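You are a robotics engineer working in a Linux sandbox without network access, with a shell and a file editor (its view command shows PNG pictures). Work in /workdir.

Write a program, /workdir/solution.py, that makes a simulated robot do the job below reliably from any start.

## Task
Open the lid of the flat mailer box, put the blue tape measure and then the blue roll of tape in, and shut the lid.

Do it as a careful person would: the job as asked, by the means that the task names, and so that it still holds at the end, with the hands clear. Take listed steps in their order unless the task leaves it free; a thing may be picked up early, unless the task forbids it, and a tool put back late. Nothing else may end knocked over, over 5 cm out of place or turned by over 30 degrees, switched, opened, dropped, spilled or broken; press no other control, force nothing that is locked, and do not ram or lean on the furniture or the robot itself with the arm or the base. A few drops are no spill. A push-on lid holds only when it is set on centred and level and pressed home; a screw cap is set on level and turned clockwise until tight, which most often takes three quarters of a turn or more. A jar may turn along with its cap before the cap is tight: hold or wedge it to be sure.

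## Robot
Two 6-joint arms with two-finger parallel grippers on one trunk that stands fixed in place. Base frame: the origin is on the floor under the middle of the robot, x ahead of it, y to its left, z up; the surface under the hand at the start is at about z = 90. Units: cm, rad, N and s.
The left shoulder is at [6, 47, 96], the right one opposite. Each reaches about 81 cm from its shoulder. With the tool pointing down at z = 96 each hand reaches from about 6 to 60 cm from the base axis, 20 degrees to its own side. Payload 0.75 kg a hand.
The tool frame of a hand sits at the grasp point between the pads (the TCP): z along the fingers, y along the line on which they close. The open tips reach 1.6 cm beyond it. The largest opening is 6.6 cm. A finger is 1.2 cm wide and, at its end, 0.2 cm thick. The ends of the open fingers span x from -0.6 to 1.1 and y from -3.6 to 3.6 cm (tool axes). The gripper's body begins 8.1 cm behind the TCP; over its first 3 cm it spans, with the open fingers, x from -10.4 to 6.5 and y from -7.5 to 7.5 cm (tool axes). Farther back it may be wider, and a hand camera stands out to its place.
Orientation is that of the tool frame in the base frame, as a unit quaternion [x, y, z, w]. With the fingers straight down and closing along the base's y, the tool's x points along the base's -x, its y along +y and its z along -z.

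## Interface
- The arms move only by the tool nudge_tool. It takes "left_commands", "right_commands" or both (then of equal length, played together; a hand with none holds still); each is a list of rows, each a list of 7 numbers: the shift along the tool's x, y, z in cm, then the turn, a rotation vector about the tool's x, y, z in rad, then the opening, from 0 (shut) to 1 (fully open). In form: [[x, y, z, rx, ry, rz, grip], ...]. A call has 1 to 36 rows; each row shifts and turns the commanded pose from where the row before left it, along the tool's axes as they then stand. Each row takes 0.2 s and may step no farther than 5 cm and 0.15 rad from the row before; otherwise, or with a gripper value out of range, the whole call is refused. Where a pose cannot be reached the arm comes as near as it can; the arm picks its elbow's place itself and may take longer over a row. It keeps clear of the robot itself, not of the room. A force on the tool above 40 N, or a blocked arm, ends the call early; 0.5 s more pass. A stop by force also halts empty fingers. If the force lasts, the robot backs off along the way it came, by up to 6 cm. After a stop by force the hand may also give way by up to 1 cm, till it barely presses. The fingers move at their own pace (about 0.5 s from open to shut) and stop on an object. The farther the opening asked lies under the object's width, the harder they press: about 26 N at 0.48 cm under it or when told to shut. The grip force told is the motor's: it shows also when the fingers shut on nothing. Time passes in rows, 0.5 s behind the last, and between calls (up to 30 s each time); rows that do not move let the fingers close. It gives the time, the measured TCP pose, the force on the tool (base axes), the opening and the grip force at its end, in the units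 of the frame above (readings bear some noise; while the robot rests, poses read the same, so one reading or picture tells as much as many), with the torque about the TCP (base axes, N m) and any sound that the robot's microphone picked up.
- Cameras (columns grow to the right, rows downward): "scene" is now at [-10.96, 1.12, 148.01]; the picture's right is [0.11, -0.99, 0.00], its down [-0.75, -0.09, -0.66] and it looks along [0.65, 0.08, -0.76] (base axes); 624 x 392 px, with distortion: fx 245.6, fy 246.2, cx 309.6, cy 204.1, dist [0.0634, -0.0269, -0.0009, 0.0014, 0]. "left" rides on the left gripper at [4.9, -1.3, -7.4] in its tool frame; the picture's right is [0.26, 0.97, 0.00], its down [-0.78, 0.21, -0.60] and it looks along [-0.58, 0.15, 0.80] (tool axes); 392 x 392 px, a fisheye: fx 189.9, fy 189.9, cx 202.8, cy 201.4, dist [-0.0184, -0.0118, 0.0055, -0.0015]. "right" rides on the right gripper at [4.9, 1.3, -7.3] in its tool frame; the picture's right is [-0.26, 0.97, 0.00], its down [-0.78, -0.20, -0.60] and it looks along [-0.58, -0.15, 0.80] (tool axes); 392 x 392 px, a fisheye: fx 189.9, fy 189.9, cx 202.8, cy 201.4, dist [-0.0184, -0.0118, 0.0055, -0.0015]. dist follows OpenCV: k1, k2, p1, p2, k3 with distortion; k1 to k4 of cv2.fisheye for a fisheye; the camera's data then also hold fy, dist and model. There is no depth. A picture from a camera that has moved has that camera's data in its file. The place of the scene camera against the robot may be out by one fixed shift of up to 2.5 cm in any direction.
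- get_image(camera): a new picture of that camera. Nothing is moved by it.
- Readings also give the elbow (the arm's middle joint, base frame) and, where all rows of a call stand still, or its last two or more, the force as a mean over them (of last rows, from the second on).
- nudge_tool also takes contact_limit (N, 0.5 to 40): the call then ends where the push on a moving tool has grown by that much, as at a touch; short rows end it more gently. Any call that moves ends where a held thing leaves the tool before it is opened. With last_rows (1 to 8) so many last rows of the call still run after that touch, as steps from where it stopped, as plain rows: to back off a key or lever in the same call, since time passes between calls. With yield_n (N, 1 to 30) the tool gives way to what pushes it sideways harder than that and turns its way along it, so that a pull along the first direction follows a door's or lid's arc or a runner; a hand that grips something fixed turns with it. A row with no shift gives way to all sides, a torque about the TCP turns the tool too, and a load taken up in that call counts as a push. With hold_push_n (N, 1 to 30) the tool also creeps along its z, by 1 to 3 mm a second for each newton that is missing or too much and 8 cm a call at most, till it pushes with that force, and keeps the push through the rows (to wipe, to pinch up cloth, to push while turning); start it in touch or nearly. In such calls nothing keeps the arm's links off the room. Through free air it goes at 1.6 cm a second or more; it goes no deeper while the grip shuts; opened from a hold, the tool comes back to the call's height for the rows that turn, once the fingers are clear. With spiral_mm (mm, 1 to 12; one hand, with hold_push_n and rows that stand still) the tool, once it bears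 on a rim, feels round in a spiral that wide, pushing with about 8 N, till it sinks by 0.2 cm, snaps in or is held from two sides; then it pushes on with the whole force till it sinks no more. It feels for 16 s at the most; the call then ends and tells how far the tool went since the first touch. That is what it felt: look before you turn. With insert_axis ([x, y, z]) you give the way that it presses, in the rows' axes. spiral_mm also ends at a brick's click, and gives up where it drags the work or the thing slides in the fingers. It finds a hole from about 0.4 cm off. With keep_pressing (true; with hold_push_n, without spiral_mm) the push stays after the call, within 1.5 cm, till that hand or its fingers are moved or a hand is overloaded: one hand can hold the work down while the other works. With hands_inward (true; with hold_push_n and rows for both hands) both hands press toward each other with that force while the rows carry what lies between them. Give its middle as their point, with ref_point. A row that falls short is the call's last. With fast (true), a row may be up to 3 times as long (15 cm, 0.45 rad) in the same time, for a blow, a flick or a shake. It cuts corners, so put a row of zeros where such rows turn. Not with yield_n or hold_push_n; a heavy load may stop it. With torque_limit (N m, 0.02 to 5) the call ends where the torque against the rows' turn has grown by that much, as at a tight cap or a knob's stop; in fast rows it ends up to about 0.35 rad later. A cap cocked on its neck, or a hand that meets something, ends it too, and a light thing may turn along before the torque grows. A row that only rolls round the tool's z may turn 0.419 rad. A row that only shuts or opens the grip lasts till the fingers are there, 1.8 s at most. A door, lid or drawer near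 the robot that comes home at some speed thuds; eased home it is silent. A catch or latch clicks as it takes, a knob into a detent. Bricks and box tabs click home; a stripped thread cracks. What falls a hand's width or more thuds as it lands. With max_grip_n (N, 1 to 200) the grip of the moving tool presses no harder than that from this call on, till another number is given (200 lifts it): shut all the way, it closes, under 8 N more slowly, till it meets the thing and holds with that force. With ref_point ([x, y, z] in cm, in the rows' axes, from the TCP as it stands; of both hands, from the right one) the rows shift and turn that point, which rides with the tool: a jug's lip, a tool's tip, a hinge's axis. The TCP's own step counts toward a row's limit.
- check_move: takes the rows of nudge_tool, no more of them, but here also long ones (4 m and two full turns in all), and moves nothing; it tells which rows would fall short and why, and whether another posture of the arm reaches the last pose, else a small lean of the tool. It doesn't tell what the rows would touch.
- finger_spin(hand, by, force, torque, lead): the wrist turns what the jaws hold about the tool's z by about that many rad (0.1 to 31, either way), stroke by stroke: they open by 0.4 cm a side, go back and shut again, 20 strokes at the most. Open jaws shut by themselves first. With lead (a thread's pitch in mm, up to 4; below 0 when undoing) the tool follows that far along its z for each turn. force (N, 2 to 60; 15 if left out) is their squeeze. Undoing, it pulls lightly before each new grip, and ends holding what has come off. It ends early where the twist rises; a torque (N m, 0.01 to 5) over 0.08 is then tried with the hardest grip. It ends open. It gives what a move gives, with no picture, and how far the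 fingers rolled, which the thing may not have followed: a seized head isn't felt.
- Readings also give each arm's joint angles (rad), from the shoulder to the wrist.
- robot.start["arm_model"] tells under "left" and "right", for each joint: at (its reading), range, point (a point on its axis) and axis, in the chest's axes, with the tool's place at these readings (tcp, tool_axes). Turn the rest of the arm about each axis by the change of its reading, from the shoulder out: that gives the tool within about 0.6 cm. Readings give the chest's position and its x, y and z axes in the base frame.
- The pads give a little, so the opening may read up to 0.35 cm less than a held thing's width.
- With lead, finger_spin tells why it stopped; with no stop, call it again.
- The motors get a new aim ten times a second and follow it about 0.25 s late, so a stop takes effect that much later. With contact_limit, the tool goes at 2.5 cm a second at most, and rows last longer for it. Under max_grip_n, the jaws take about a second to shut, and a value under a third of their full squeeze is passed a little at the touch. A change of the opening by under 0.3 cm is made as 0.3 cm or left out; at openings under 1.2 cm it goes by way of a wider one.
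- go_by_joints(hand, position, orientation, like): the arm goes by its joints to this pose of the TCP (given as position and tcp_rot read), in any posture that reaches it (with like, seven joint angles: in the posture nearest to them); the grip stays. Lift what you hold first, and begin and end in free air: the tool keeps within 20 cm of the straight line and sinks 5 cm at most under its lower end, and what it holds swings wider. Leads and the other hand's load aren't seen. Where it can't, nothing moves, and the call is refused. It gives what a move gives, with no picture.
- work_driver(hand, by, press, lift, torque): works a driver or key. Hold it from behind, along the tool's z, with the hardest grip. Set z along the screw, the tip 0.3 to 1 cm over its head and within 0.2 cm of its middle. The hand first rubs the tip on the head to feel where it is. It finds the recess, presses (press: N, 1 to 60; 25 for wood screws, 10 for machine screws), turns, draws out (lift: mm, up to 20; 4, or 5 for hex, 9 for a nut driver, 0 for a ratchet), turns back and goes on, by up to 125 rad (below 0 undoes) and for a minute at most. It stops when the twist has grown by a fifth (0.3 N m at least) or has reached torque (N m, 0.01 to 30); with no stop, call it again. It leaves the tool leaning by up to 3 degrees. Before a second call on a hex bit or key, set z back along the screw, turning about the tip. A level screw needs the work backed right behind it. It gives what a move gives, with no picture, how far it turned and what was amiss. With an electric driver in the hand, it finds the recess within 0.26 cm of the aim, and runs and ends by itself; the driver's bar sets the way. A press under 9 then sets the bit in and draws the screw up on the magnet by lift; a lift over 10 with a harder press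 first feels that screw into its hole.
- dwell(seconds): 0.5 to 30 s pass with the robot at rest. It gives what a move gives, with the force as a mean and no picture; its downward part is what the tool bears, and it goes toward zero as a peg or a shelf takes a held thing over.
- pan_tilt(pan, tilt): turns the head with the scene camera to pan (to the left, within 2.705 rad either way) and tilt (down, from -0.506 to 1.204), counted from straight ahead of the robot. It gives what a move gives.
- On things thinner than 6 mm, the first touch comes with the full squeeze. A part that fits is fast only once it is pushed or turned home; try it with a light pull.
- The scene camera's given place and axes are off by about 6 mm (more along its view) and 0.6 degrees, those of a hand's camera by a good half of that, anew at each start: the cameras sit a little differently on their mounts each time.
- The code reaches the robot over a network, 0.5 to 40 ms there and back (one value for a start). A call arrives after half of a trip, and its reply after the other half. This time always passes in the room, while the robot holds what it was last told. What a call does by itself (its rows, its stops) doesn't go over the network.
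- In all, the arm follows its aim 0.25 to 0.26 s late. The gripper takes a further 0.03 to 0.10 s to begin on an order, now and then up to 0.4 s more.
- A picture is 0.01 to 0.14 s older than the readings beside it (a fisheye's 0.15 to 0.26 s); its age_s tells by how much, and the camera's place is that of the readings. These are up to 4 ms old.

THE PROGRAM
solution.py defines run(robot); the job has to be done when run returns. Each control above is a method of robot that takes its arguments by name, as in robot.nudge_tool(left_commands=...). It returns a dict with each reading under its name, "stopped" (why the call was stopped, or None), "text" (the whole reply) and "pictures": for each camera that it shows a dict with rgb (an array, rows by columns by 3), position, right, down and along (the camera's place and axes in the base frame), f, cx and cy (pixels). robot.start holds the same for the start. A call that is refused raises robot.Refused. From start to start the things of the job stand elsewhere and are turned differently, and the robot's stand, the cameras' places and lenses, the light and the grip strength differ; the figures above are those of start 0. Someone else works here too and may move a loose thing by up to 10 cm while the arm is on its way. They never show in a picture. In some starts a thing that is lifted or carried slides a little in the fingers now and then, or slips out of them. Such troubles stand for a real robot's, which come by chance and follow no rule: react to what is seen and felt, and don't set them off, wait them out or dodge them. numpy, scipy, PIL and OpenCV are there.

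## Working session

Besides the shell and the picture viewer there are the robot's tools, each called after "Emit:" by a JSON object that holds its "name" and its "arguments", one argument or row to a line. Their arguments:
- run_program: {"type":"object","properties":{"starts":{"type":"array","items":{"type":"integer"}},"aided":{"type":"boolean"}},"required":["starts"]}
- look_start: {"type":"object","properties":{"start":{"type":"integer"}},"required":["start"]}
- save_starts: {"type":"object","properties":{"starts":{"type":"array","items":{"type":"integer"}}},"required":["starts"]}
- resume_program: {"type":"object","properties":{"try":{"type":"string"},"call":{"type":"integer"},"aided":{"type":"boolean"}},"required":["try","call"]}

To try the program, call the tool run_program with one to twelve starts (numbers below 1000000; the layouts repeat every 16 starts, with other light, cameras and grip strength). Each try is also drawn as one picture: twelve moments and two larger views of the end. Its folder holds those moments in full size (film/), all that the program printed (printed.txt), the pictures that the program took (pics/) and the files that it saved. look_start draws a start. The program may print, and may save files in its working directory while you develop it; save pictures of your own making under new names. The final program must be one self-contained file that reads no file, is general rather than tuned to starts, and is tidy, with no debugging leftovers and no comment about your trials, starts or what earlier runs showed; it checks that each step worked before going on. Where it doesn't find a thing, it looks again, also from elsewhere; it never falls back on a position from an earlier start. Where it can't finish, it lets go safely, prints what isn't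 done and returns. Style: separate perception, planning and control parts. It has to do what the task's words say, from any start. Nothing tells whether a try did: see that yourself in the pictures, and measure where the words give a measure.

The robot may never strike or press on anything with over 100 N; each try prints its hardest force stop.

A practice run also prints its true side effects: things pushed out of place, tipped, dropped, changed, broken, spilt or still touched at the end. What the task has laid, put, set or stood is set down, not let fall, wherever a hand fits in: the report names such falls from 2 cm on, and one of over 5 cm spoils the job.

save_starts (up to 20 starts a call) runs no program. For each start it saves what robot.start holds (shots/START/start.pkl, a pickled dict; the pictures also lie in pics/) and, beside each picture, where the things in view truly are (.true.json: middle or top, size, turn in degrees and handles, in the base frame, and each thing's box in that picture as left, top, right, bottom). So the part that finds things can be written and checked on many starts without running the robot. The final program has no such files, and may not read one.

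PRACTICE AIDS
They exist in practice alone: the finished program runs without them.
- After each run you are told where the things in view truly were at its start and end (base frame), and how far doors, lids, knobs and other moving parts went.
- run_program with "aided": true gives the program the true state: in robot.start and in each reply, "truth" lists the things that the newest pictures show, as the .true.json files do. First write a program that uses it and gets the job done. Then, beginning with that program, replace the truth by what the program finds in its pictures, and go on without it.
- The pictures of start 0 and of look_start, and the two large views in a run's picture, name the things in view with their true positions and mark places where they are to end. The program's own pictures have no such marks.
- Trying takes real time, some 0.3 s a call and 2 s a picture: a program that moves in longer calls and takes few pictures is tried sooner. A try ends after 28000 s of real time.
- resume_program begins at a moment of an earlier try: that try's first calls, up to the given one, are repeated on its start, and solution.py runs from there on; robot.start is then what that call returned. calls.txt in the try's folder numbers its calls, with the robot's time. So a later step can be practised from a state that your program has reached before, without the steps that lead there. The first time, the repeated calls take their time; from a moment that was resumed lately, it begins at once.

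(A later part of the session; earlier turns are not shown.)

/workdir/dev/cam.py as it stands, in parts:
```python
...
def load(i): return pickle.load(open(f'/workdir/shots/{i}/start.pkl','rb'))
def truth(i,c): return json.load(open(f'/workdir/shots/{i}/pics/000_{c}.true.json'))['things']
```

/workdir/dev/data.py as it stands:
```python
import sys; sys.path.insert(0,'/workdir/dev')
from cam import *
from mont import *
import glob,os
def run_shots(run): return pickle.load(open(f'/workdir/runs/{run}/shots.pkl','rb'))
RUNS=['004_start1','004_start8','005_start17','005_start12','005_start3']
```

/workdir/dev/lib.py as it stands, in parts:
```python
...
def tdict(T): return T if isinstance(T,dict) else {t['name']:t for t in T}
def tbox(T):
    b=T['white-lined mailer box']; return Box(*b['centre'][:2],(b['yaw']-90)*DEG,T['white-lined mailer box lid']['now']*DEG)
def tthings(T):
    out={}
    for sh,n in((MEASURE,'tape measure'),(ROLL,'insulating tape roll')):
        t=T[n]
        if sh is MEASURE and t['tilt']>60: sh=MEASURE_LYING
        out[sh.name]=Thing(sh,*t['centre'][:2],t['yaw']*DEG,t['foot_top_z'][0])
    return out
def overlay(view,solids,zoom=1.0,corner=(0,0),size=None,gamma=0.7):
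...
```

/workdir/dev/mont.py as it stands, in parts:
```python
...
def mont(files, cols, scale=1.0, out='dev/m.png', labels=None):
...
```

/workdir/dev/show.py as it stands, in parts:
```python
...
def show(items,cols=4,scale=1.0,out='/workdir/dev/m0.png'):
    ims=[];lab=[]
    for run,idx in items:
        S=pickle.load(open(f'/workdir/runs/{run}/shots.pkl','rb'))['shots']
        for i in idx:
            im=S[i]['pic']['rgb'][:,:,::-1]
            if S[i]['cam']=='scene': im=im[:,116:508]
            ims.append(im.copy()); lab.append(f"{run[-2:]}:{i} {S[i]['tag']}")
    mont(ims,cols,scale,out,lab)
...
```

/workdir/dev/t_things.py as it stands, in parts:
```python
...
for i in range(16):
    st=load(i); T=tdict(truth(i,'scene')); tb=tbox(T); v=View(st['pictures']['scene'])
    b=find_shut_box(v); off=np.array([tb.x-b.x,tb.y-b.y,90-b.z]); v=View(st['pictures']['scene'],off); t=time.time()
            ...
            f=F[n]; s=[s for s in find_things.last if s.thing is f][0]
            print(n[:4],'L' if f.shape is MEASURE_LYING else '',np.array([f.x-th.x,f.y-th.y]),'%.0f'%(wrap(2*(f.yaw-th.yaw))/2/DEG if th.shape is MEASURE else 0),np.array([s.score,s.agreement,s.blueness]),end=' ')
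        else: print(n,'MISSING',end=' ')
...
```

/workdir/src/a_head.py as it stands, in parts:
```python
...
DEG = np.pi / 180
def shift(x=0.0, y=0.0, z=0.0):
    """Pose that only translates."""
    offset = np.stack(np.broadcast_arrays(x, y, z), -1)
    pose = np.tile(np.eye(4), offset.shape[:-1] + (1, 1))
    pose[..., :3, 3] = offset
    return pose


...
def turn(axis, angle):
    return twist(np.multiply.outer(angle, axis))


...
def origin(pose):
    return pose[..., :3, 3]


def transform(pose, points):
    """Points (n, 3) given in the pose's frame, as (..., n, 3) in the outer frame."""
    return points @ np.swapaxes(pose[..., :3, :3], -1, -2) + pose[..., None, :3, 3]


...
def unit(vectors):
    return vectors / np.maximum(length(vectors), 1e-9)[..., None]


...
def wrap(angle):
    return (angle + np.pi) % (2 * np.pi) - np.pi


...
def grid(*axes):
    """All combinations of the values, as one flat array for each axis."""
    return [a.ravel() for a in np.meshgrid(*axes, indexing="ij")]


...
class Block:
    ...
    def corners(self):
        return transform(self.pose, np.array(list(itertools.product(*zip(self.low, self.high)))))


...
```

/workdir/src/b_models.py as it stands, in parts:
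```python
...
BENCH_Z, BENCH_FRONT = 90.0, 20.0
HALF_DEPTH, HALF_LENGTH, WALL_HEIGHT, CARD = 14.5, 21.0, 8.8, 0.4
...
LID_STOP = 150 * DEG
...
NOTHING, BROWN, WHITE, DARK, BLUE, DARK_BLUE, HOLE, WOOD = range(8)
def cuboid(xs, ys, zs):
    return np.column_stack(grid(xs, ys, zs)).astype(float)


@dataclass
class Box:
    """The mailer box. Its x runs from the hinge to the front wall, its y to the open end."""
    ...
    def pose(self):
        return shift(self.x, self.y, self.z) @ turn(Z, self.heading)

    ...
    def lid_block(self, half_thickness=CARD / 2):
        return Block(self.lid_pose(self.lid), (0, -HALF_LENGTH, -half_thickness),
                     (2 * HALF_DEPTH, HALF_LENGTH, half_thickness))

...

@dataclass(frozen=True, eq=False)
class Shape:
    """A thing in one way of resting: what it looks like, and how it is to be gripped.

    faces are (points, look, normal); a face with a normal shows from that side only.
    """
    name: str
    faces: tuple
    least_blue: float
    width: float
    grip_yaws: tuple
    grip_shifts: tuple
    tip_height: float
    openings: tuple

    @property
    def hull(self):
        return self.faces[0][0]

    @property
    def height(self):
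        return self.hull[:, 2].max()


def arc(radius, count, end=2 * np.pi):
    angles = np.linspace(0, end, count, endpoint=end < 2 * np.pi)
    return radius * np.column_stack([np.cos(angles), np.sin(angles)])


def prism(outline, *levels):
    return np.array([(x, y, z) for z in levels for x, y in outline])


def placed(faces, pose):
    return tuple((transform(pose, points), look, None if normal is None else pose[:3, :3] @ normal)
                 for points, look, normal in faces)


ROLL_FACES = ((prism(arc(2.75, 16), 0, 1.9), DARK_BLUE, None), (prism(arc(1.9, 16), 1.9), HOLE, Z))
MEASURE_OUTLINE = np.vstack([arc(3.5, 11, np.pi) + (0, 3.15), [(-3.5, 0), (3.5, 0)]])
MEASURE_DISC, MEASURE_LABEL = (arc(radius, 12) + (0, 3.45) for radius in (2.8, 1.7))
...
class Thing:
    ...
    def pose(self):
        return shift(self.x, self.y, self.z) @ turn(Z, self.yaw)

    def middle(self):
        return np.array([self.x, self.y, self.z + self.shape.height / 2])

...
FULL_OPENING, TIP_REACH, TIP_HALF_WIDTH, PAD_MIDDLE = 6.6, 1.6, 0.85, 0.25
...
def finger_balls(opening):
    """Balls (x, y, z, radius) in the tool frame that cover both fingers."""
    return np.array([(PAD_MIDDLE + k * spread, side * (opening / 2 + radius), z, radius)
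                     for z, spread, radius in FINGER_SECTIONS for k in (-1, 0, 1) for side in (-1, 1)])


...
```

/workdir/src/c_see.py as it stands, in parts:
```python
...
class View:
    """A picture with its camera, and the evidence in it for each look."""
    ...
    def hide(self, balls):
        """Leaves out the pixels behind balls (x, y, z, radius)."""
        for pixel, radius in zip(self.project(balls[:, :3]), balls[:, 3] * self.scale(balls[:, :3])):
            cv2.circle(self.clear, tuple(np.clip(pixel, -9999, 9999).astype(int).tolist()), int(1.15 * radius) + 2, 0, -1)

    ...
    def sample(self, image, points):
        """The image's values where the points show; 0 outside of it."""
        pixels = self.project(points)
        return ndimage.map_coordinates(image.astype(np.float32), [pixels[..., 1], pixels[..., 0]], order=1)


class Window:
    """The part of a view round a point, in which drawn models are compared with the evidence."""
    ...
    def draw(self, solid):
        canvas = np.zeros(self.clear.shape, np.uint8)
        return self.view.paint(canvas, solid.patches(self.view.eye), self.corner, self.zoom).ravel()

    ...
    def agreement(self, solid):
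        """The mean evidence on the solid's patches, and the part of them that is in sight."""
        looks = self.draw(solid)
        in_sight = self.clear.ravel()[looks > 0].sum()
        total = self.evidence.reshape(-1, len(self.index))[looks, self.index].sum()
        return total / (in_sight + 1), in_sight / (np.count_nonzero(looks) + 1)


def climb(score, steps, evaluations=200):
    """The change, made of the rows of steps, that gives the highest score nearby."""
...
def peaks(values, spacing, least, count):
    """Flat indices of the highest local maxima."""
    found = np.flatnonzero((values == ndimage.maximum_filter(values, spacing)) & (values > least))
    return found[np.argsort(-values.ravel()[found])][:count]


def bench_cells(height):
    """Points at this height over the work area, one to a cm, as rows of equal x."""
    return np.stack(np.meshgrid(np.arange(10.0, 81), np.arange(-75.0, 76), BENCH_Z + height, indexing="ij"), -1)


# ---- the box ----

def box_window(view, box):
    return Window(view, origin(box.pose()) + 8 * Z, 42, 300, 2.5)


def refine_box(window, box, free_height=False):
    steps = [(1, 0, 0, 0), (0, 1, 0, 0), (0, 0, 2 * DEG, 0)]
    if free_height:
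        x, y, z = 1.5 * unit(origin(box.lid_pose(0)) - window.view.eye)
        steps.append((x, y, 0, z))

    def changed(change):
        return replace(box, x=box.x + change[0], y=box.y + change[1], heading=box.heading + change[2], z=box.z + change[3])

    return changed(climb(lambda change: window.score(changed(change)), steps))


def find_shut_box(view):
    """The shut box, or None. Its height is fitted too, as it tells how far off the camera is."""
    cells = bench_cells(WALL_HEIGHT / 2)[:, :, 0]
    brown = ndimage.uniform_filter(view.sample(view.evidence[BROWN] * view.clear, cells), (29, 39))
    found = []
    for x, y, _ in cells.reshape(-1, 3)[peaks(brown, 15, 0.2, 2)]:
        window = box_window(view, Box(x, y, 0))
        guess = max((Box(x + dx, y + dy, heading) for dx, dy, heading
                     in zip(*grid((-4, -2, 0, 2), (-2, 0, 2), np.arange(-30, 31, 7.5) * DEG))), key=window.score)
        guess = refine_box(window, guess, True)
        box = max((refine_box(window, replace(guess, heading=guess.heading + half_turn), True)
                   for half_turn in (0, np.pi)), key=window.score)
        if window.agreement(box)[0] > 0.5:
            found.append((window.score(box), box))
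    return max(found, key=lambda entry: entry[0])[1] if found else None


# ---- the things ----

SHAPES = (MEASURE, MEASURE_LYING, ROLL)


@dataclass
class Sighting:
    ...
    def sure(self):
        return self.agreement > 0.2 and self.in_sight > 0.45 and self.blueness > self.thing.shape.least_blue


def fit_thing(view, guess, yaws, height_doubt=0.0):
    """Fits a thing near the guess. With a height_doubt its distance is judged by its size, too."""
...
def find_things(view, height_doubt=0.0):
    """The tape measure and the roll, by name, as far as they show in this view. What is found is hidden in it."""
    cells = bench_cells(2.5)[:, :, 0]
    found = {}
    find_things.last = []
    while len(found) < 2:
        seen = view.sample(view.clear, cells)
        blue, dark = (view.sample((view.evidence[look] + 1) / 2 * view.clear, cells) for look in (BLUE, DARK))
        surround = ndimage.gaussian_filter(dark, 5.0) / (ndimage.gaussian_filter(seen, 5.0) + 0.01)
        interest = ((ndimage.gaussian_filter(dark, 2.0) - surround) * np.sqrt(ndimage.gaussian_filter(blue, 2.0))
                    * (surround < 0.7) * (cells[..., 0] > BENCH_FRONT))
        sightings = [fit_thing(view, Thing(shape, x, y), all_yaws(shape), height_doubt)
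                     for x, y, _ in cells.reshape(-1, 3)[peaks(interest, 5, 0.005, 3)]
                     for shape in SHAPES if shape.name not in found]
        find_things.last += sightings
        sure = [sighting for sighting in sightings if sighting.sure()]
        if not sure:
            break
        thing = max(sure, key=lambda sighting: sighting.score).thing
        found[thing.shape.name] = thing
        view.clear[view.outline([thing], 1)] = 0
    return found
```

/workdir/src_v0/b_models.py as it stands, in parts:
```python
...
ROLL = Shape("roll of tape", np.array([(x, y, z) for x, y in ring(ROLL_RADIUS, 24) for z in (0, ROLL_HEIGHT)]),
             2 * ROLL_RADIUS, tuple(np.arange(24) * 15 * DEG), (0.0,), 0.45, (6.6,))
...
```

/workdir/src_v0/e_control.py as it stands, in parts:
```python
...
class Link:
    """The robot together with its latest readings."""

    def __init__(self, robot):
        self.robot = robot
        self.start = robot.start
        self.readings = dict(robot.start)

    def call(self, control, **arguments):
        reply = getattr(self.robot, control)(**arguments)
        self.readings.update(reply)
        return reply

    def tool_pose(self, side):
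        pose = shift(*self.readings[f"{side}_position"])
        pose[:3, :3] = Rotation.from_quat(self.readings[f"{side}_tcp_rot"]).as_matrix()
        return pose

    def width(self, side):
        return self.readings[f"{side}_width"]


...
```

View /workdir/dev/m0.png

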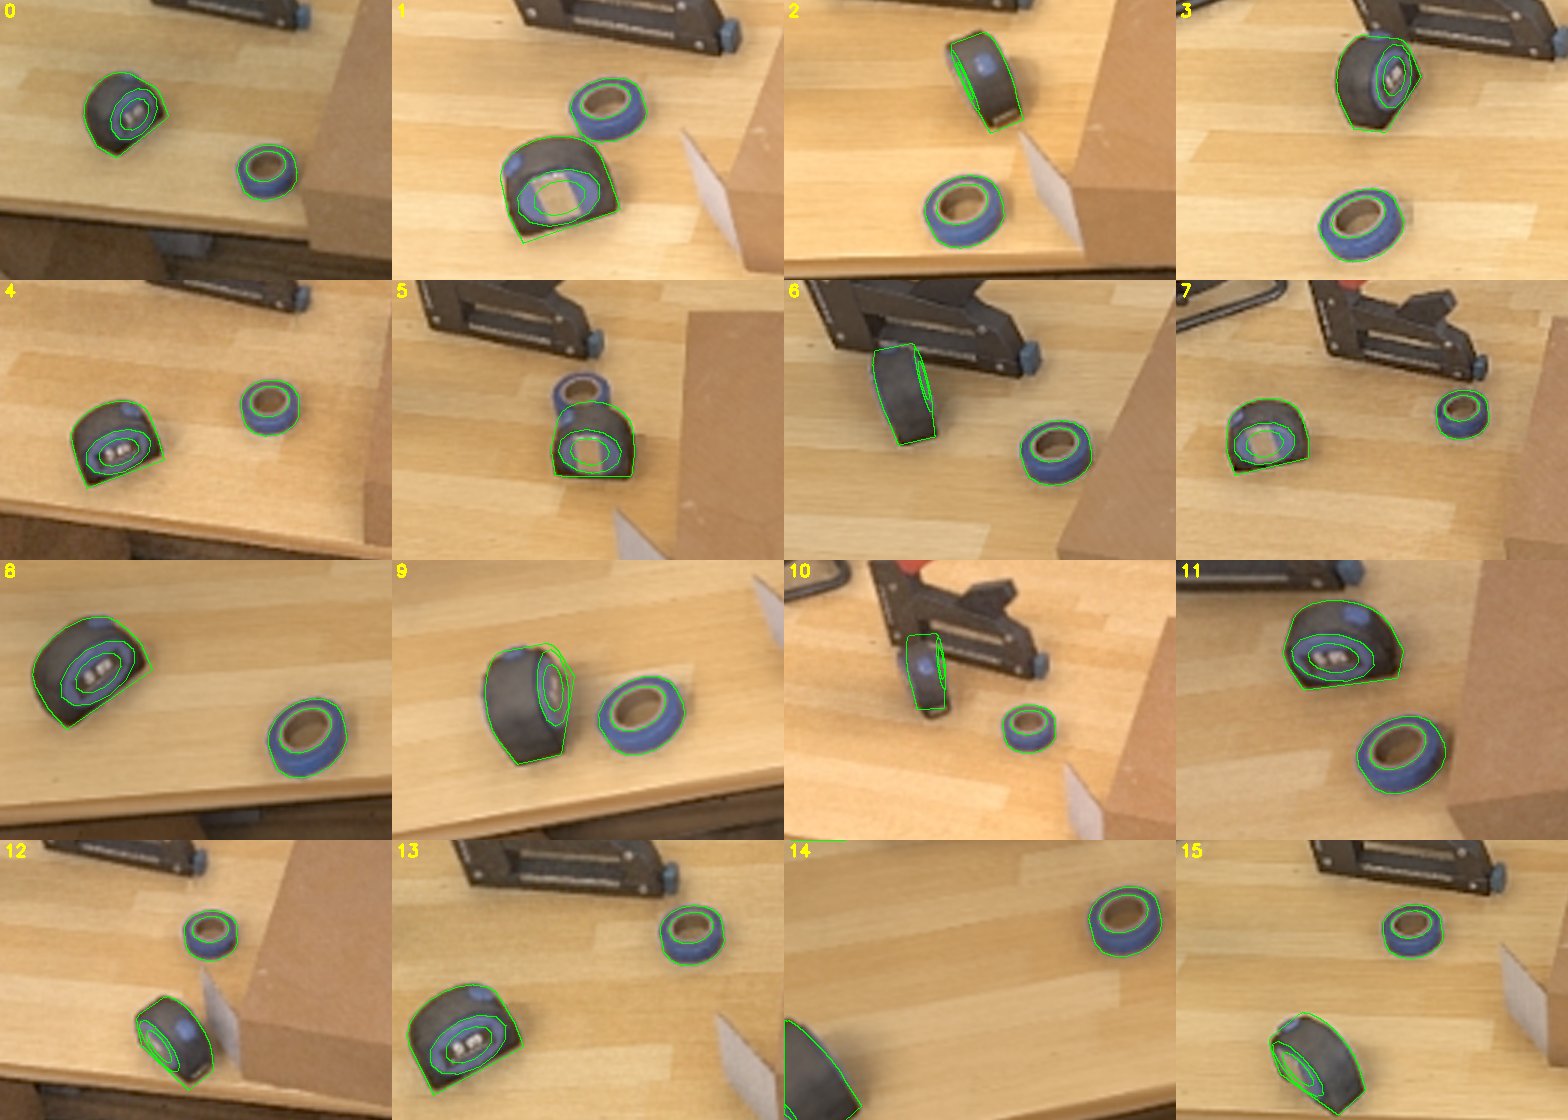

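```bash
cd /workdir && python3 - <<'E'
s=open('src/c_see.py').read()
s=s.replace('''        surround = ndimage.gaussian_filter(dark, 5.0) / (ndimage.gaussian_filter(seen, 5.0) + 0.01)
        interest = ((ndimage.gaussian_filter(dark, 2.0) - surround) * np.sqrt(ndimage.gaussian_filter(blue, 2.0))
                    * (surround < 0.7) * (cells[..., 0] > BENCH_FRONT))
''','''        core, surround = (ndimage.gaussian_filter(dark, width) / (ndimage.gaussian_filter(seen, width) + 0.01) for width in (2, 5))
        interest = ((core - 0.7 * surround) * np.sqrt(ndimage.gaussian_filter(blue, 2))
                    * (surround < 0.7) * (cells[..., 0] > BENCH_FRONT))
''')
open('src/c_see.py','w').write(s)
E
cat >> dev/lib.py <<'E'
def tool(readings,side):
    p=shift(*readings[side+'_position']); p[:3,:3]=Rotation.from_quat(readings[side+'_tcp_rot']).as_matrix(); return p
def moved_balls(pose,b): return np.column_stack([transform(pose,b[:,:3]),b[:,3]])
def hview(s):
    v=View(s['pic']); v.hide(moved_balls(tool(s['readings'],s['cam']),finger_balls(s['readings'][s['cam']+'_width']))); return v
E
cat > dev/t_hand.py <<'E'
from lib import *
import time
ims=[];lab=[]
for run in RUNS:
    for i,s in enumerate(run_shots(run)['shots']):
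        w=s['tag'].split(' ',1)
        if w[0] not in('hover','near','at','placed'): continue
        th=tthings(s['truth'])[w[1]]; v=hview(s); t=time.time()
        g=replace(th,x=th.x+0.7,y=th.y-0.6)
        r=fit_thing(v,g,[0.] if th.shape is ROLL else th.yaw+np.array([-25,-8,9,26])*DEG,0.7); f=r.thing
        tp=tool(s['readings'],'left'); e=f.middle()-th.middle()
        print(run[-2:],i,s['tag'][:11].ljust(11),'err',e,'tool-frame',e@tp[:3,:3],'yaw %.0f'%(wrap(f.yaw-th.yaw)/DEG if th.shape is not ROLL else 0),np.array([r.score,r.agreement,r.in_sight,r.blueness]),r.sure(),'%.2fs'%(time.time()-t))
        if w[0] in('near','at'):
            im=overlay(v,[f],1.0); im[v.clear==0]=im[v.clear==0]//2+np.array([0,0,60],np.uint8); ims.append(im[:300]); lab.append(f'{run[-2:]}:{i}')
mont(ims,4,1,'/workdir/dev/m0.png',lab)
E
cd dev && python3 t_things.py | sed -n 6p && python3 t_hand.py
```

```text
5 1.1s tape  [0.68 0.3 ] 3 [20.22  0.67  7.06] roll of tape MISSING | rest [(1, 44, 21, 12.1, 0.39, 7.35), (1, 44, 21, 11.8, 0.39, 6.98)]
t1 11 hover tape  err [ 0.14 -0.28 -0.2 ] tool-frame [-0.31  0.01  0.19] yaw 6 [13.12  0.77  1.    3.6 ] True 0.09s
t1 12 near tape m err [ 0.22 -0.31 -0.06] tool-frame [-0.37  0.07  0.07] yaw 7 [15.38  0.88  1.    5.1 ] True 0.10s
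t1 13 at tape mea err [ 0.15 -0.3  -0.13] tool-frame [-0.34  0.    0.13] yaw 7 [13.24  0.71  1.    5.57] True 0.10s
t1 17 placed tape err [ 0.55 -0.25  0.37] tool-frame [-0.29  0.53 -0.38] yaw -16 [11.92  0.8   1.    4.96] True 0.13s
t1 19 hover roll  err [ 0.2   0.29 -0.  ] tool-frame [ 0.12  0.33 -0.04] yaw 0 [34.71  1.36  1.   10.83] True 0.06s
t1 20 near roll o err [ 0.14 -0.37 -0.02] tool-frame [-0.36 -0.1   0.16] yaw 0 [32.56  1.43  1.   11.22] True 0.07s
t1 21 at roll of  err [ 0.2  -0.26 -0.37] tool-frame [-0.18  0.01  0.46] yaw 0 [28.56  1.44  1.   11.08] True 0.07s
t1 25 placed roll err [ 0.05 -0.32  0.98] tool-frame [-0.59 -0.12 -0.84] yaw 0 [33.56  1.38  1.   11.81] True 0.08s
t8 11 hover tape  err [0.45 0.23 0.05] tool-frame [-0.21  0.44  0.13] yaw -0 [14.89  0.8   1.    1.65] True 0.13s
t8 12 near tape m err [ 0.14 -0.5   0.02] tool-frame [-0.3  -0.34  0.26] yaw -7 [16.22  0.84  1.    1.01] True 0.13s
t8 13 at tape mea err [-0.37 -0.51  0.16] tool-frame [-0.1  -0.63 -0.14] yaw -7 [17.69  0.85  1.    0.65] True 0.13s
t8 17 placed tape err [ 0.3  -0.72  1.1 ] tool-frame [-1.31 -0.17 -0.25] yaw -5 [12.52  0.87  0.91  1.7 ] True 0.13s
t8 19 hover roll  err [ 0.03  0.18 -0.05] tool-frame [0.08 0.17 0.01] yaw 0 [33.83  1.36  1.   10.93] True 0.07s
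t8 20 near roll o err [ 0.37 -0.61 -0.23] tool-frame [-0.43 -0.34  0.51] yaw 0 [30.26  1.47  1.   10.96] True 0.06s
t8 21 at roll of  err [ 0.22 -0.65 -0.75] tool-frame [-0.07 -0.45  0.91] yaw 0 [25.82  1.43  1.   10.03] True 0.07s
t8 25 placed roll err [ 0.23 -0.59  0.95] tool-frame [-1.   -0.1  -0.53] yaw 0 [20.91  0.88  1.    5.19] True 0.08s
17 15 hover tape  err [-0.4   0.12 -0.13] tool-frame [ 0.28 -0.31  0.13] yaw 6 [14.17  0.81  1.    4.25] True 0.13s
17 16 near tape m err [-0.32  0.06 -0.01] tool-frame [ 0.19 -0.27  0.  ] yaw 6 [14.7   0.81  1.    4.66] True 0.13s
17 17 at tape mea err [-0.25 -0.02 -0.44] tool-frame [ 0.09 -0.24  0.43] yaw 6 [15.12  0.85  1.    5.48] True 0.12s
17 21 placed tape err [-0.36  0.47  0.72] tool-frame [ 0.5  -0.31 -0.72] yaw 5 [12.31  0.95  1.    5.26] True 0.12s
17 23 hover roll  err [-0.29 -0.07 -0.25] tool-frame [ 0.19 -0.27  0.21] yaw 0 [28.14  1.14  1.    7.4 ] True 0.07s
17 24 near roll o err [-0.22 -0.29 -0.28] tool-frame [-0.02 -0.35  0.3 ] yaw 0 [27.85  1.24  1.    8.71] True 0.07s
17 25 at roll of  err [-0.15 -0.31 -0.66] tool-frame [ 0.07 -0.3   0.67] yaw 0 [26.95  1.39  1.   10.18] True 0.06s
17 29 placed roll err [-0.45 -0.14  0.41] tool-frame [-0.04 -0.46 -0.42] yaw 0 [28.76  1.29  1.    9.98] True 0.07s
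12 15 hover tape  err [-0.21 -0.18  0.66] tool-frame [-0.6  -0.07 -0.38] yaw -7 [12.42  0.86  1.    1.34] True 0.15s
12 16 near tape m err [-0.4  -0.08  0.65] tool-frame [-0.62 -0.28 -0.37] yaw -9 [12.33  0.87  1.    0.86] True 0.14s
12 17 at tape mea err [-0.09  0.11  0.16] tool-frame [-0.06 -0.14 -0.16] yaw -4 [13.57  0.89  1.    0.1 ] False 0.14s
12 22 hover tape  err [-0.2  -0.34 -0.42] tool-frame [-0.07  0.06  0.57] yaw -1 [29.32  1.17  1.   12.47] True 0.14s
12 23 near tape m err [-0.22 -0.22  0.2 ] tool-frame [-0.37 -0.03  0.01] yaw -1 [28.92  1.13  1.   11.15] True 0.15s
t3 15 hover tape  err [0.65 0.22 1.5 ] tool-frame [-1.34  0.34 -0.89] yaw -4 [16.63  0.87  1.    2.21] True 0.15s
t3 16 near tape m err [ 0.15 -0.61  1.46] tool-frame [-1.07 -0.56 -1.03] yaw -12 [18.5   0.92  1.    2.86] True 0.15s
t3 17 at tape mea err [-0.42 -0.68  1.65] tool-frame [-0.75 -0.74 -1.5 ] yaw -5 [18.69  0.88  1.    1.71] True 0.14s
t3 21 placed tape err [ 0.45 -0.94  0.89] tool-frame [-1.29 -0.43 -0.16] yaw -3 [16.14  0.88  1.    2.3 ] True 0.15s
t3 23 hover roll  err [0.44 0.63 0.67] tool-frame [-0.33  0.75 -0.6 ] yaw 0 [36.68  1.35  1.   11.56] True 0.07s
t3 24 near roll o err [ 0.25 -0.19  0.52] tool-frame [-0.48 -0.06 -0.37] yaw 0 [30.42  1.67  1.   13.75] True 0.08s
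t3 25 at roll of  err [ 0.29 -0.47  0.06] tool-frame [-0.46 -0.29  0.12] yaw 0 [26.52  1.65  1.   12.32] True 0.06s
t3 29 placed roll err [-1.3 -2.6  0. ] tool-frame [-0.87 -2.76  0.32] yaw 0 [0. 0. 0. 0.] False 0.09s
```

View /workdir/dev/m0.png

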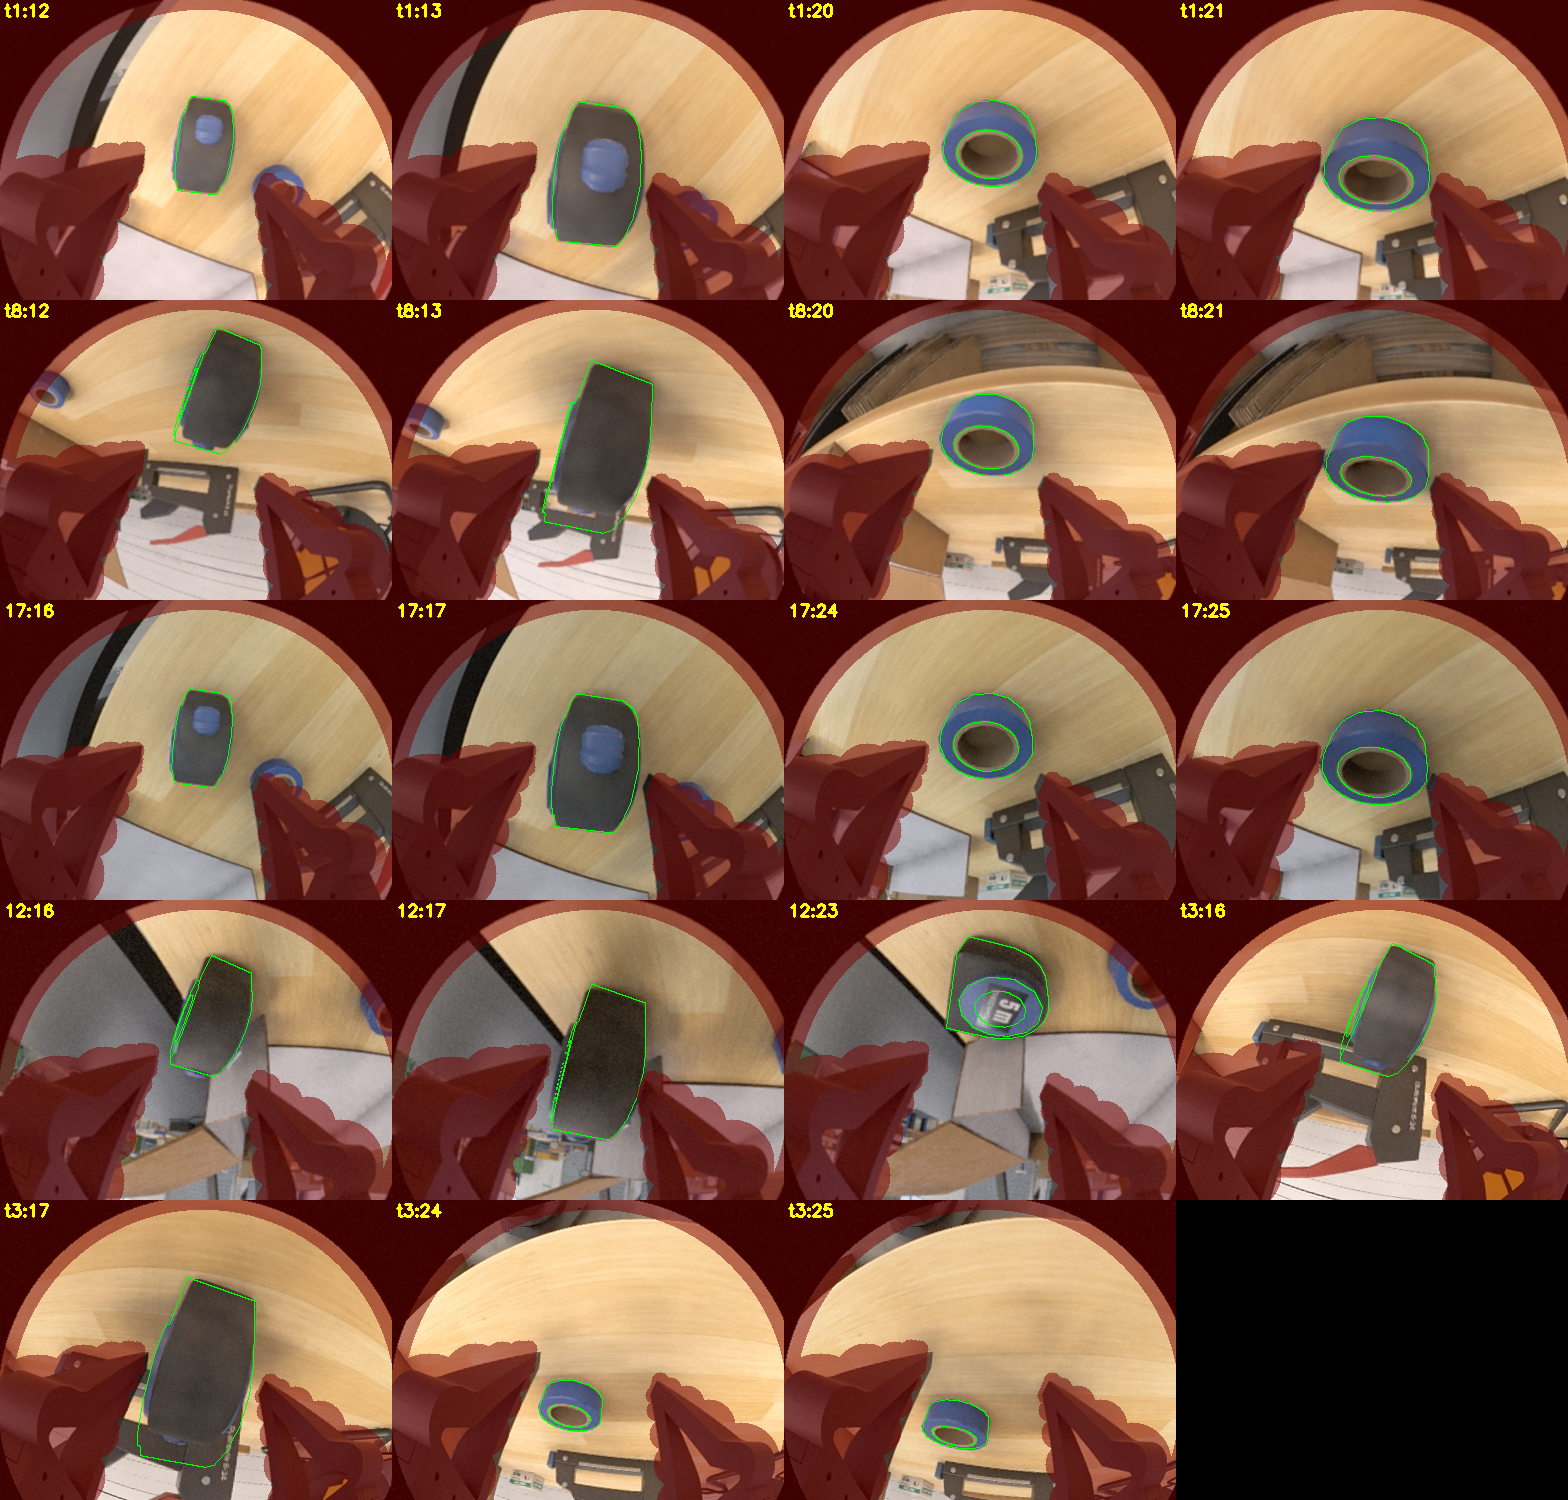

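```bash
cd /workdir && python3 - <<'E'
s=open('src/b_models.py').read()
a=s.index('@dataclass(frozen=True, eq=False)'); b=s.index('@dataclass\nclass Thing')
s=s[:a]+'''@dataclass(frozen=True, eq=False)
class Shape:
    """A thing in one way of resting: what it looks like, and how it is to be gripped."""
    name: str
    faces: tuple          # (points, look, normal) from back to front; with a normal, seen from that side only
    hull: np.ndarray
    yaws: tuple           # the yaws at which it looks different
    least_blue: float     # square cm of blue that show from any side
    width: float          # between the fingers
    grip_yaws: tuple
    grip_shifts: tuple    # of the fingers from its middle
    tip_height: float     # of the fingertips over its foot
    run_in: float         # the fingers come down this far short of their place, and slide in from there
    openings: tuple

    @property
    def height(self):
        return self.hull[:, 2].max()


def arc(radius, count, end=2 * np.pi):
    angles = np.linspace(0, end, count, endpoint=end < 2 * np.pi)
    return radius * np.column_stack([np.cos(angles), np.sin(angles)])


def prism(outline, *levels):
    return np.array([(x, y, z) for z in levels for x, y in outline])


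def placed(faces, pose):
    return tuple((transform(pose, points), look, None if normal is None else pose[:3, :3] @ normal)
                 for points, look, normal in faces)


def roll_body(pose):
    """Faces and hull of the roll: a blue ring round a card core."""
    hull = prism(arc(2.75, 16), -0.95, 0.95)
    holes = [(prism(arc(1.9, 16), 0.95 * side), HOLE, side * Z) for side in (-1, 1)]
    return placed([(hull, DARK_BLUE, None), *holes], pose), transform(pose, hull)


def measure_body(pose):
    """Faces and hull of the tape measure: a black D with a blue disc, and a label or clip, on each side."""
    outline = np.vstack([arc(3.5, 11, np.pi) - (0, 0.2), [(-3.5, -3.35), (3.5, -3.35)]])
    disc, label = (arc(radius, 12) + (0, 0.1) for radius in (2.8, 1.7))
    faces = [(prism(disc, -1.7, 1.7), DARK_BLUE, None), (prism(outline, -1.4, 1.4), DARK, None)]
    for side in (-1, 1):
        faces += [(prism(disc, 1.4 * side, 1.7 * side), DARK_BLUE, side * Z), (prism(label, 1.7 * side), NOTHING, side * Z)]
    return placed(faces, pose), transform(pose, prism(outline, -1.65, 1.65))


EIGHTHS = np.arange(8) * np.pi / 8
ROLL = Shape("roll of tape", *roll_body(shift(z=0.95)), yaws=(0.0,), least_blue=2.0, width=5.5,
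             grip_yaws=np.arange(24) * 15 * DEG, grip_shifts=(0.0,), tip_height=0.45, run_in=2.2, openings=(6.6,))
MEASURE = Shape("tape measure", *measure_body(shift(z=3.35) @ turn(X, np.pi / 2)), yaws=EIGHTHS, least_blue=0.4,
                width=3.25, grip_yaws=(0, np.pi), grip_shifts=(0, -1, 1), tip_height=3.1, run_in=0, openings=(6.6, 5.4))
MEASURE_LYING = Shape("tape measure", *measure_body(shift(z=1.65)), yaws=2 * EIGHTHS, least_blue=2.5,
                      width=6.2, grip_yaws=(0, np.pi), grip_shifts=(-1.8,), tip_height=0.6, run_in=2.4, openings=(6.6,))
SHAPES = (MEASURE, MEASURE_LYING, ROLL)


'''+s[b:]
s=s.rstrip('\n')+'''


def placed_balls(pose, balls):
    return np.column_stack([transform(pose, balls[:, :3]), balls[:, 3]])


@dataclass
class Fingertips:
    pose: np.ndarray
    opening: float

    def patches(self, eye):
        def section(side, z, half_width, thickness):
            return cuboid((PAD_MIDDLE - half_width, PAD_MIDDLE + half_width),
                          (side * self.opening / 2, side * (self.opening / 2 + thickness)), (z,))

        return [(transform(self.pose, np.vstack([section(side, TIP_REACH, 0.3, 0.15), section(side, -2.5, 1.6, 1.4)])), DARK)
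                for side in (-1, 1)]


'''
open('src/b_models.py','w').write(s)

s=open('src/c_see.py').read()
a=s.index('# ---- the box ----')
s=s[:a]+'''# ---- the box ----

def box_window(view, box, size=300):
    return Window(view, origin(box.pose()) + 10 * Z, 46, size, 2.5)


def refine_box(window, box, free_height=False):
    """Fits the box's place, and its height or else the lid's angle."""
    steps = [(1, 0, 0, 0, 0), (0, 1, 0, 0, 0), (0, 0, 0, 2 * DEG, 0)]
    steps.append((*1.5 * unit(origin(box.pose()) - window.view.eye), 0, 0) if free_height else (0, 0, 0, 0, 3 * DEG))

    def changed(change):
        x, y, z, heading, lid = change + (box.x, box.y, box.z, box.heading, box.lid)
        return Box(x, y, heading, np.clip(lid, 0, LID_STOP), z)

    return changed(climb(lambda change: window.score(changed(change)), steps))


def best_box_nearby(window, box, offsets, headings):
    return max((replace(box, x=box.x + dx, y=box.y + dy, heading=box.heading + change)
                for dx, dy, change in zip(*grid(offsets, offsets, headings))), key=window.score)


def find_shut_box(view):
    """The shut box, or None. Its height is fitted too, as that tells how far off the camera's place is."""
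    cells = bench_cells(WALL_HEIGHT / 2)[:, :, 0]
    brown = ndimage.uniform_filter(view.sample(view.evidence[BROWN] * view.clear, cells), (29, 39))
    found = []
    for x, y, _ in cells.reshape(-1, 3)[peaks(brown, 15, 0.1, 2)]:
        window = box_window(view, Box(x, y, 0))
        guess = best_box_nearby(window, Box(x, y, 0), (-4, -2, 0, 2), np.arange(-30, 31, 7.5) * DEG)
        guess = refine_box(window, guess, free_height=True)
        box = max((refine_box(window, replace(guess, heading=guess.heading + half_turn), free_height=True)
                   for half_turn in (0, np.pi)), key=window.score)
        if window.agreement(box)[0] > 0.5:
            found.append((window.score(box), box))
    return max(found, key=lambda entry: entry[0])[1] if found else None


def track_box(view, box):
    """The box and its lid as they are now, or None. It may have been pushed or moved."""
    coarse, fine = box_window(view, box, 110), box_window(view, box)

    def with_best_lid(guess):
        return max((replace(guess, lid=angle) for angle in np.linspace(0, LID_STOP, 38)), key=coarse.score)

    moved = best_box_nearby(coarse, box, np.arange(-10, 11, 2.5), np.array([-15, 0, 15]) * DEG)
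    box = max((refine_box(fine, with_best_lid(guess)) for guess in (box, moved)), key=fine.score)
    return box if fine.agreement(box)[0] > 0.4 else None


def camera_error(view, tool, opening):
    """How far, in the level, the fingertips seem to lie from where they are; None if they do not show."""
    window = Window(view, origin(tool), 11, 180, 0.7)

    def tips(offset):
        return Fingertips(shift(*offset) @ tool, opening)

    guess = np.array(max(zip(*grid(np.arange(-5, 5, 0.4), np.arange(-5, 5, 0.4))), key=lambda offset: window.score(tips(offset))))
    error = guess + climb(lambda change: window.score(tips(guess + change)), 0.3 * np.eye(2), 80)
    return np.append(error, 0) if window.agreement(tips(error))[0] > 0 else None


# ---- the things ----

@dataclass
class Sighting:
    thing: Thing
    score: float
    agreement: float
    in_sight: float
    blue_area: float

    def fits(self):
        return self.agreement > 0.3 and self.in_sight > 0.4

    def sure(self):
        return self.fits() and self.blue_area > self.thing.shape.least_blue


def fit_thing(view, guess, yaws, close=False):
    """Fits a thing near the guess. From close by, its size tells its distance, too."""
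    coarse, fine = (Window(view, guess.middle(), 8.5, size, width) for size, width in ((48, 1.5), (150, 0.8)))
    guess = max((replace(guess, x=guess.x + dx, y=guess.y + dy, yaw=yaw)
                 for dx, dy, yaw in zip(*grid(range(-2, 3), range(-2, 3), yaws))), key=coarse.score)
    steps = [(0.5, 0, 0, 0), (0, 0.5, 0, 0)]
    if len(guess.shape.yaws) > 1:
        steps.append((0, 0, 0, 10 * DEG))
    if close:
        steps.append((*0.6 * unit(guess.middle() - view.eye), 0))

    def changed(change):
        x, y, z, yaw = change + (guess.x, guess.y, guess.z, guess.yaw)
        return Thing(guess.shape, x, y, yaw, z)

    def score(change):
        thing = changed(change)
        return fine.score(thing) - 3 * (thing.z - BENCH_Z) ** 2

    thing = changed(climb(score, steps, 50 * len(steps)))
    blue = (fine.evidence[BLUE] + fine.clear).ravel()[fine.draw(thing) > 0] / 2
    return Sighting(thing, fine.score(thing), *fine.agreement(thing), fine.pixel_area * blue.sum())


def find_things(view, close=False):
    """The tape measure and the roll, by name, as far as they show. What is found is hidden in the view."""
    cells = bench_cells(2.0)[:, :, 0]
    found = {}
    find_things.last = []
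    while len(found) < 2:
        seen = view.sample(view.clear, cells)
        blue, dark = (view.sample((view.evidence[look] + 1) / 2 * view.clear, cells) for look in (BLUE, DARK))
        core, surround = (ndimage.gaussian_filter(dark, width) / (ndimage.gaussian_filter(seen, width) + 0.01) for width in (2, 5))
        interest = ((core - 0.7 * surround) * np.sqrt(ndimage.gaussian_filter(blue, 2))
                    * (surround < 0.7) * (cells[..., 0] > BENCH_FRONT))
        sightings = [fit_thing(view, Thing(shape, x, y), shape.yaws, close)
                     for x, y, _ in cells.reshape(-1, 3)[peaks(interest, 5, 0.005, 3)]
                     for shape in SHAPES if shape.name not in found]
        find_things.last += sightings
        sure = [sighting for sighting in sightings if sighting.sure()]
        if not sure:
            break
        thing = max(sure, key=lambda sighting: sighting.score).thing
        found[thing.shape.name] = thing
        view.clear[view.outline([thing], 1)] = 0
    return found


# ---- everything else on the bench ----

CLUTTER_LEVELS = np.arange(0.0, 22)


def clutter_heights(view, box, things):
    """How high, over each bench cell, something may stand: as far up as no bare wood shows behind it."""
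    cells = bench_cells(CLUTTER_LEVELS)
    known = view.outline([box, *things], 4) | (view.clear == 0)
    covered = ndimage.binary_opening((view.evidence[WOOD] < 0) & ~known, np.ones((2, 2)))
    on_other, on_known = view.sample(covered, cells) > 0.3, view.sample(known, cells) > 0.3
    behind_thing = view.sample(view.outline(things, 4), cells[:, :, 0]) > 0.3
    feet = ndimage.binary_dilation(on_other[:, :, 0], np.ones((1, 3)), iterations=6, mask=behind_thing)
    feet &= cells[:, :, 0, 0] > box.x - HALF_DEPTH / 2
    open_run = ndimage.minimum_filter1d(~(on_other | on_known), 6, axis=2, origin=-3, mode="nearest")
    solid = on_other & (np.cumsum(open_run, axis=2) == 0)
    return feet * np.max(solid * (CLUTTER_LEVELS + 1), axis=2)


class Clutter:
    """Distances from columns that stand on the bench cells."""

    def __init__(self, heights):
        self.corner = bench_cells(0.0)[0, 0, 0]
        free = np.arange(45) >= heights[..., None]
        free[-1, :, 0] = False
        self.field = ndimage.distance_transform_edt(free) - 0.5

    def distance(self, points):
        return ndimage.map_coordinates(self.field, np.moveaxis(points - self.corner, -1, 0), order=1, mode="nearest")


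'''
open('src/c_see.py','w').write(s)
E
sed -i 's/,0.7); f=r.thing/,True); f=r.thing/; s/r.blueness/r.blue_area/' dev/t_hand.py; sed -i 's/s.blueness/s.blue_area/g' dev/t_things.py
cat > dev/t_clutter.py <<'E'
from lib import *
import time
ims=[]
for i in range(16):
    st=load(i); T=tdict(truth(i,'scene')); tb=tbox(T); v=View(st['pictures']['scene'])
    b=find_shut_box(v); off=np.array([tb.x-b.x,tb.y-b.y,90-b.z]); v=View(st['pictures']['scene'],off); b=replace(b,x=tb.x,y=tb.y,z=90)
    F=find_things(v); t=time.time(); H=clutter_heights(v,b,list(F.values())); C=Clutter(H)
    g=T['staple gun']; P=shift(*g['centre'][:2],90)@turn(Z,g['yaw']*DEG)
    gp=transform(P,cuboid(np.linspace(-9.4,9.4,8),(-1.4,),(1,5))); lev=np.array(T['staple gun lever']['handles'][0])
    print(i,list(F),'gun pts dist',C.distance(gp).max().round(1),'lever',C.distance(lev[None]).round(1),'%.2f'%(time.time()-t))
    im=cv2.applyColorMap((H*11).astype(np.uint8),cv2.COLORMAP_TURBO); im=cv2.resize(im,None,fx=4,fy=4,interpolation=cv2.INTER_NEAREST)
    def poly(P,c): cv2.polylines(im,[cv2.convexHull(np.round((P[:,[1,0]]-(-75.5,9.5))*4).astype(np.int32))],True,c,1)
    poly(transform(P,cuboid((-9.65,9.65),(-1.4,1.4),(0,))),(255,255,255)); poly(b.lid_block().corners(),(255,255,255))
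    for th in tthings(T).values(): poly(transform(th.pose(),th.shape.hull),(255,255,0))
    ims.append(np.ascontiguousarray(im[::-1,::-1][:230]))
mont(ims,3,0.85,'/workdir/dev/m0.png',list(range(16)))
E
cd dev && python3 t_things.py | cut -c1-110 && python3 t_hand.py | grep tape && python3 t_clutter.py
```

```text
0 1.3s tape  [0.29 0.24] -4 [22.19  0.72  8.32] roll  [0.03 0.2 ] 0 [21.31  0.96  6.74] | rest [(1, 41, 40, 16
1 1.7s tape  [-0.31  0.27] 5 [22.61  0.62  8.92] roll  [-0.26  0.23] 0 [27.67  1.27 11.04] | rest [(1, 42, 31,
2 1.9s tape  [0.3 0.3] -4 [12.11  0.53  4.65] roll  [0.25 0.44] 0 [30.79  1.21 11.83] | rest [(1, 32, 19, 12.8
3 1.9s tape  [-0.38 -0.05] 4 [21.24  0.75  6.48] roll  [-0.46 -0.04] 0 [34.91  1.29 13.9 ] | rest [(1, 30, 34,
4 1.1s tape  [ 0.1  -0.33] -6 [22.44  0.75 10.3 ] roll  [ 0.09 -0.08] 0 [22.09  1.04  7.43] | rest [(1, 31, 32
5 1.2s tape  [0.75 0.38] 1 [20.28  0.66  7.09] roll of tape MISSING | rest [(1, 49, 23, 14.9, 0.52, 4.76), (1,
6 2.0s tape  [0.84 0.13] -6 [15.74  0.88  1.08] roll  [-0.01  0.04] 0 [25.85  1.19  9.21] | rest [(1, 41, 23, 
7 1.2s tape  [-0.25  0.43] 5 [23.07  0.61  8.15] roll  [-0.34  0.23] 0 [21.25  1.08  7.08] | rest [(1, 39, 38,
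8 1.2s tape  [ 0.26 -0.03] -8 [36.84  0.89 17.62] roll  [0.01 0.04] 0 [36.3   1.22 13.72] | rest [(1, 41, 38, 
9 1.7s tape  [-0.01  0.24] -3 [22.45  0.76  3.93] roll  [-0.49  0.2 ] 0 [38.23  1.33 15.43] | rest [(1, 28, 19
10 1.3s tape  [2.7  0.65] -53 [12.02  0.64  5.14] roll  [-0.22  0.38] 0 [18.93  0.94  7.24] | rest [(1, 55, 36
11 1.2s tape  [0.55 0.12] -5 [29.88  0.86 13.38] roll  [0.39 0.35] 0 [33.51  1.21 12.36] | rest [(1, 45, 28, 2
12 1.0s tape  [-0.27  0.04] -5 [13.23  0.61  4.93] roll  [0.18 0.27] 0 [17.82  0.87  5.26] | rest [(1, 30, 15,
13 0.8s tape  [0.12 0.15] -1 [29.27  0.88 13.18] roll  [0.16 0.11] 0 [23.    1.09  7.87] | rest [(1, 37, 29, 2
14 1.1s tape  [-0.4   0.27] 3 [23.58  0.84  2.99] roll  [-0.63 -0.06] 0 [28.18  1.21 10.12] | rest [(1, 37, 6,
15 1.9s tape  [-0.66  0.17] -0 [17.75  0.75  3.29] roll  [-1.03  0.21] 0 [23.76  1.19  8.57] | rest [(1, 47, 2
t1 11 hover tape  err [ 0.08 -0.21 -0.  ] tool-frame [-0.22 -0.01  0.  ] yaw 5 [14.1   0.73  1.    3.75] True 0.13s
t1 12 near tape m err [ 0.17 -0.26  0.01] tool-frame [-0.31  0.05 -0.01] yaw 5 [17.25  0.89  1.    5.36] True 0.13s
t1 13 at tape mea err [ 0.09 -0.29 -0.1 ] tool-frame [-0.3  -0.04  0.1 ] yaw 5 [14.3   0.71  1.    5.7 ] True 0.13s
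t1 17 placed tape err [ 0.72 -0.56 -0.35] tool-frame [-0.62  0.67  0.35] yaw -21 [12.29  0.82  1.    4.63] True 0.12s
t8 11 hover tape  err [ 0.5   0.28 -0.07] tool-frame [-0.14  0.51  0.23] yaw 2 [16.66  0.83  1.    1.69] True 0.10s
t8 12 near tape m err [ 0.33 -0.34 -0.02] tool-frame [-0.32 -0.1   0.34] yaw -0 [17.74  0.87  1.    1.22] True 0.10s
t8 13 at tape mea err [-0.33 -0.48  0.1 ] tool-frame [-0.06 -0.58 -0.08] yaw -7 [18.26  0.86  1.    0.65] True 0.11s
t8 17 placed tape err [ 1.14 -1.81 -0.18] tool-frame [-1.39 -0.11  1.63] yaw 4 [11.59  0.86  0.98  1.19] True 0.09s
17 15 hover tape  err [-0.35  0.1  -0.08] tool-frame [ 0.24 -0.27  0.08] yaw 5 [15.65  0.81  1.    4.28] True 0.10s
17 16 near tape m err [-0.32  0.05 -0.1 ] tool-frame [ 0.18 -0.27  0.09] yaw 6 [16.38  0.83  1.    4.73] True 0.10s
17 17 at tape mea err [-0.27 -0.03 -0.34] tool-frame [ 0.09 -0.26  0.34] yaw 6 [16.6   0.85  1.    5.71] True 0.10s
17 21 placed tape err [-0.29  0.21 -0.04] tool-frame [ 0.24 -0.27  0.04] yaw 6 [14.29  1.03  1.    5.17] True 0.09s
12 15 hover tape  err [-0.37 -0.26  0.13] tool-frame [-0.42 -0.15  0.14] yaw -6 [11.34  0.84  1.    1.15] True 0.11s
12 16 near tape m err [-0.13 -0.6  -0.04] tool-frame [-0.44  0.24  0.37] yaw 4 [10.7   0.85  1.    0.31] False 0.09s
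12 17 at tape mea err [0.03 0.26 0.38] tool-frame [-0.03 -0.12 -0.44] yaw -1 [14.01  0.85  1.    0.4 ] True 0.11s
12 22 hover tape  err [-0.15 -0.35 -0.3 ] tool-frame [-0.12  0.11  0.45] yaw -1 [29.67  1.18  1.   12.36] True 0.11s
12 23 near tape m err [-0.24 -0.3   0.15] tool-frame [-0.4   0.01  0.1 ] yaw -1 [29.48  1.18  1.   11.03] True 0.11s
t3 15 hover tape  err [1.14 0.41 0.25] tool-frame [-1.01  0.61  0.39] yaw -3 [14.25  0.89  1.    1.31] True 0.11s
t3 16 near tape m err [ 0.33 -0.37  0.61] tool-frame [-0.67 -0.31 -0.26] yaw -4 [16.94  0.94  1.    1.81] True 0.11s
t3 17 at tape mea err [-0.17 -0.49  0.69] tool-frame [-0.34 -0.51 -0.6 ] yaw -1 [17.26  0.87  1.    1.43] True 0.10s
t3 21 placed tape err [ 0.86 -1.12  0.09] tool-frame [-1.16 -0.31  0.74] yaw -4 [15.39  0.9   1.    1.83] True 0.11s
0 ['tape measure', 'roll of tape'] gun pts dist 1.0 lever [-0.5] 0.16
1 ['roll of tape', 'tape measure'] gun pts dist 0.3 lever [-0.4] 0.14
2 ['roll of tape', 'tape measure'] gun pts dist 1.1 lever [-0.5] 0.13
3 ['roll of tape', 'tape measure'] gun pts dist 0.3 lever [0.2] 0.13
4 ['tape measure', 'roll of tape'] gun pts dist 0.7 lever [-0.4] 0.14
5 ['tape measure'] gun pts dist 1.2 lever [-0.5] 0.13
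6 ['roll of tape', 'tape measure'] gun pts dist 0.7 lever [-0.4] 0.14
7 ['tape measure', 'roll of tape'] gun pts dist 0.2 lever [-0.4] 0.13
8 ['tape measure', 'roll of tape'] gun pts dist 1.0 lever [-0.5] 0.13
9 ['roll of tape', 'tape measure'] gun pts dist 0.2 lever [-0.4] 0.14
10 ['roll of tape', 'tape measure'] gun pts dist 2.9 lever [-0.4] 0.14
11 ['roll of tape', 'tape measure'] gun pts dist 1.3 lever [-0.5] 0.14
12 ['roll of tape', 'tape measure'] gun pts dist 1.0 lever [-0.4] 0.14
13 ['tape measure', 'roll of tape'] gun pts dist 1.0 lever [-0.5] 0.14
14 ['roll of tape', 'tape measure'] gun pts dist 0.2 lever [-0.4] 0.13
15 ['roll of tape', 'tape measure'] gun pts dist -0.0 lever [0.1] 0.13
```

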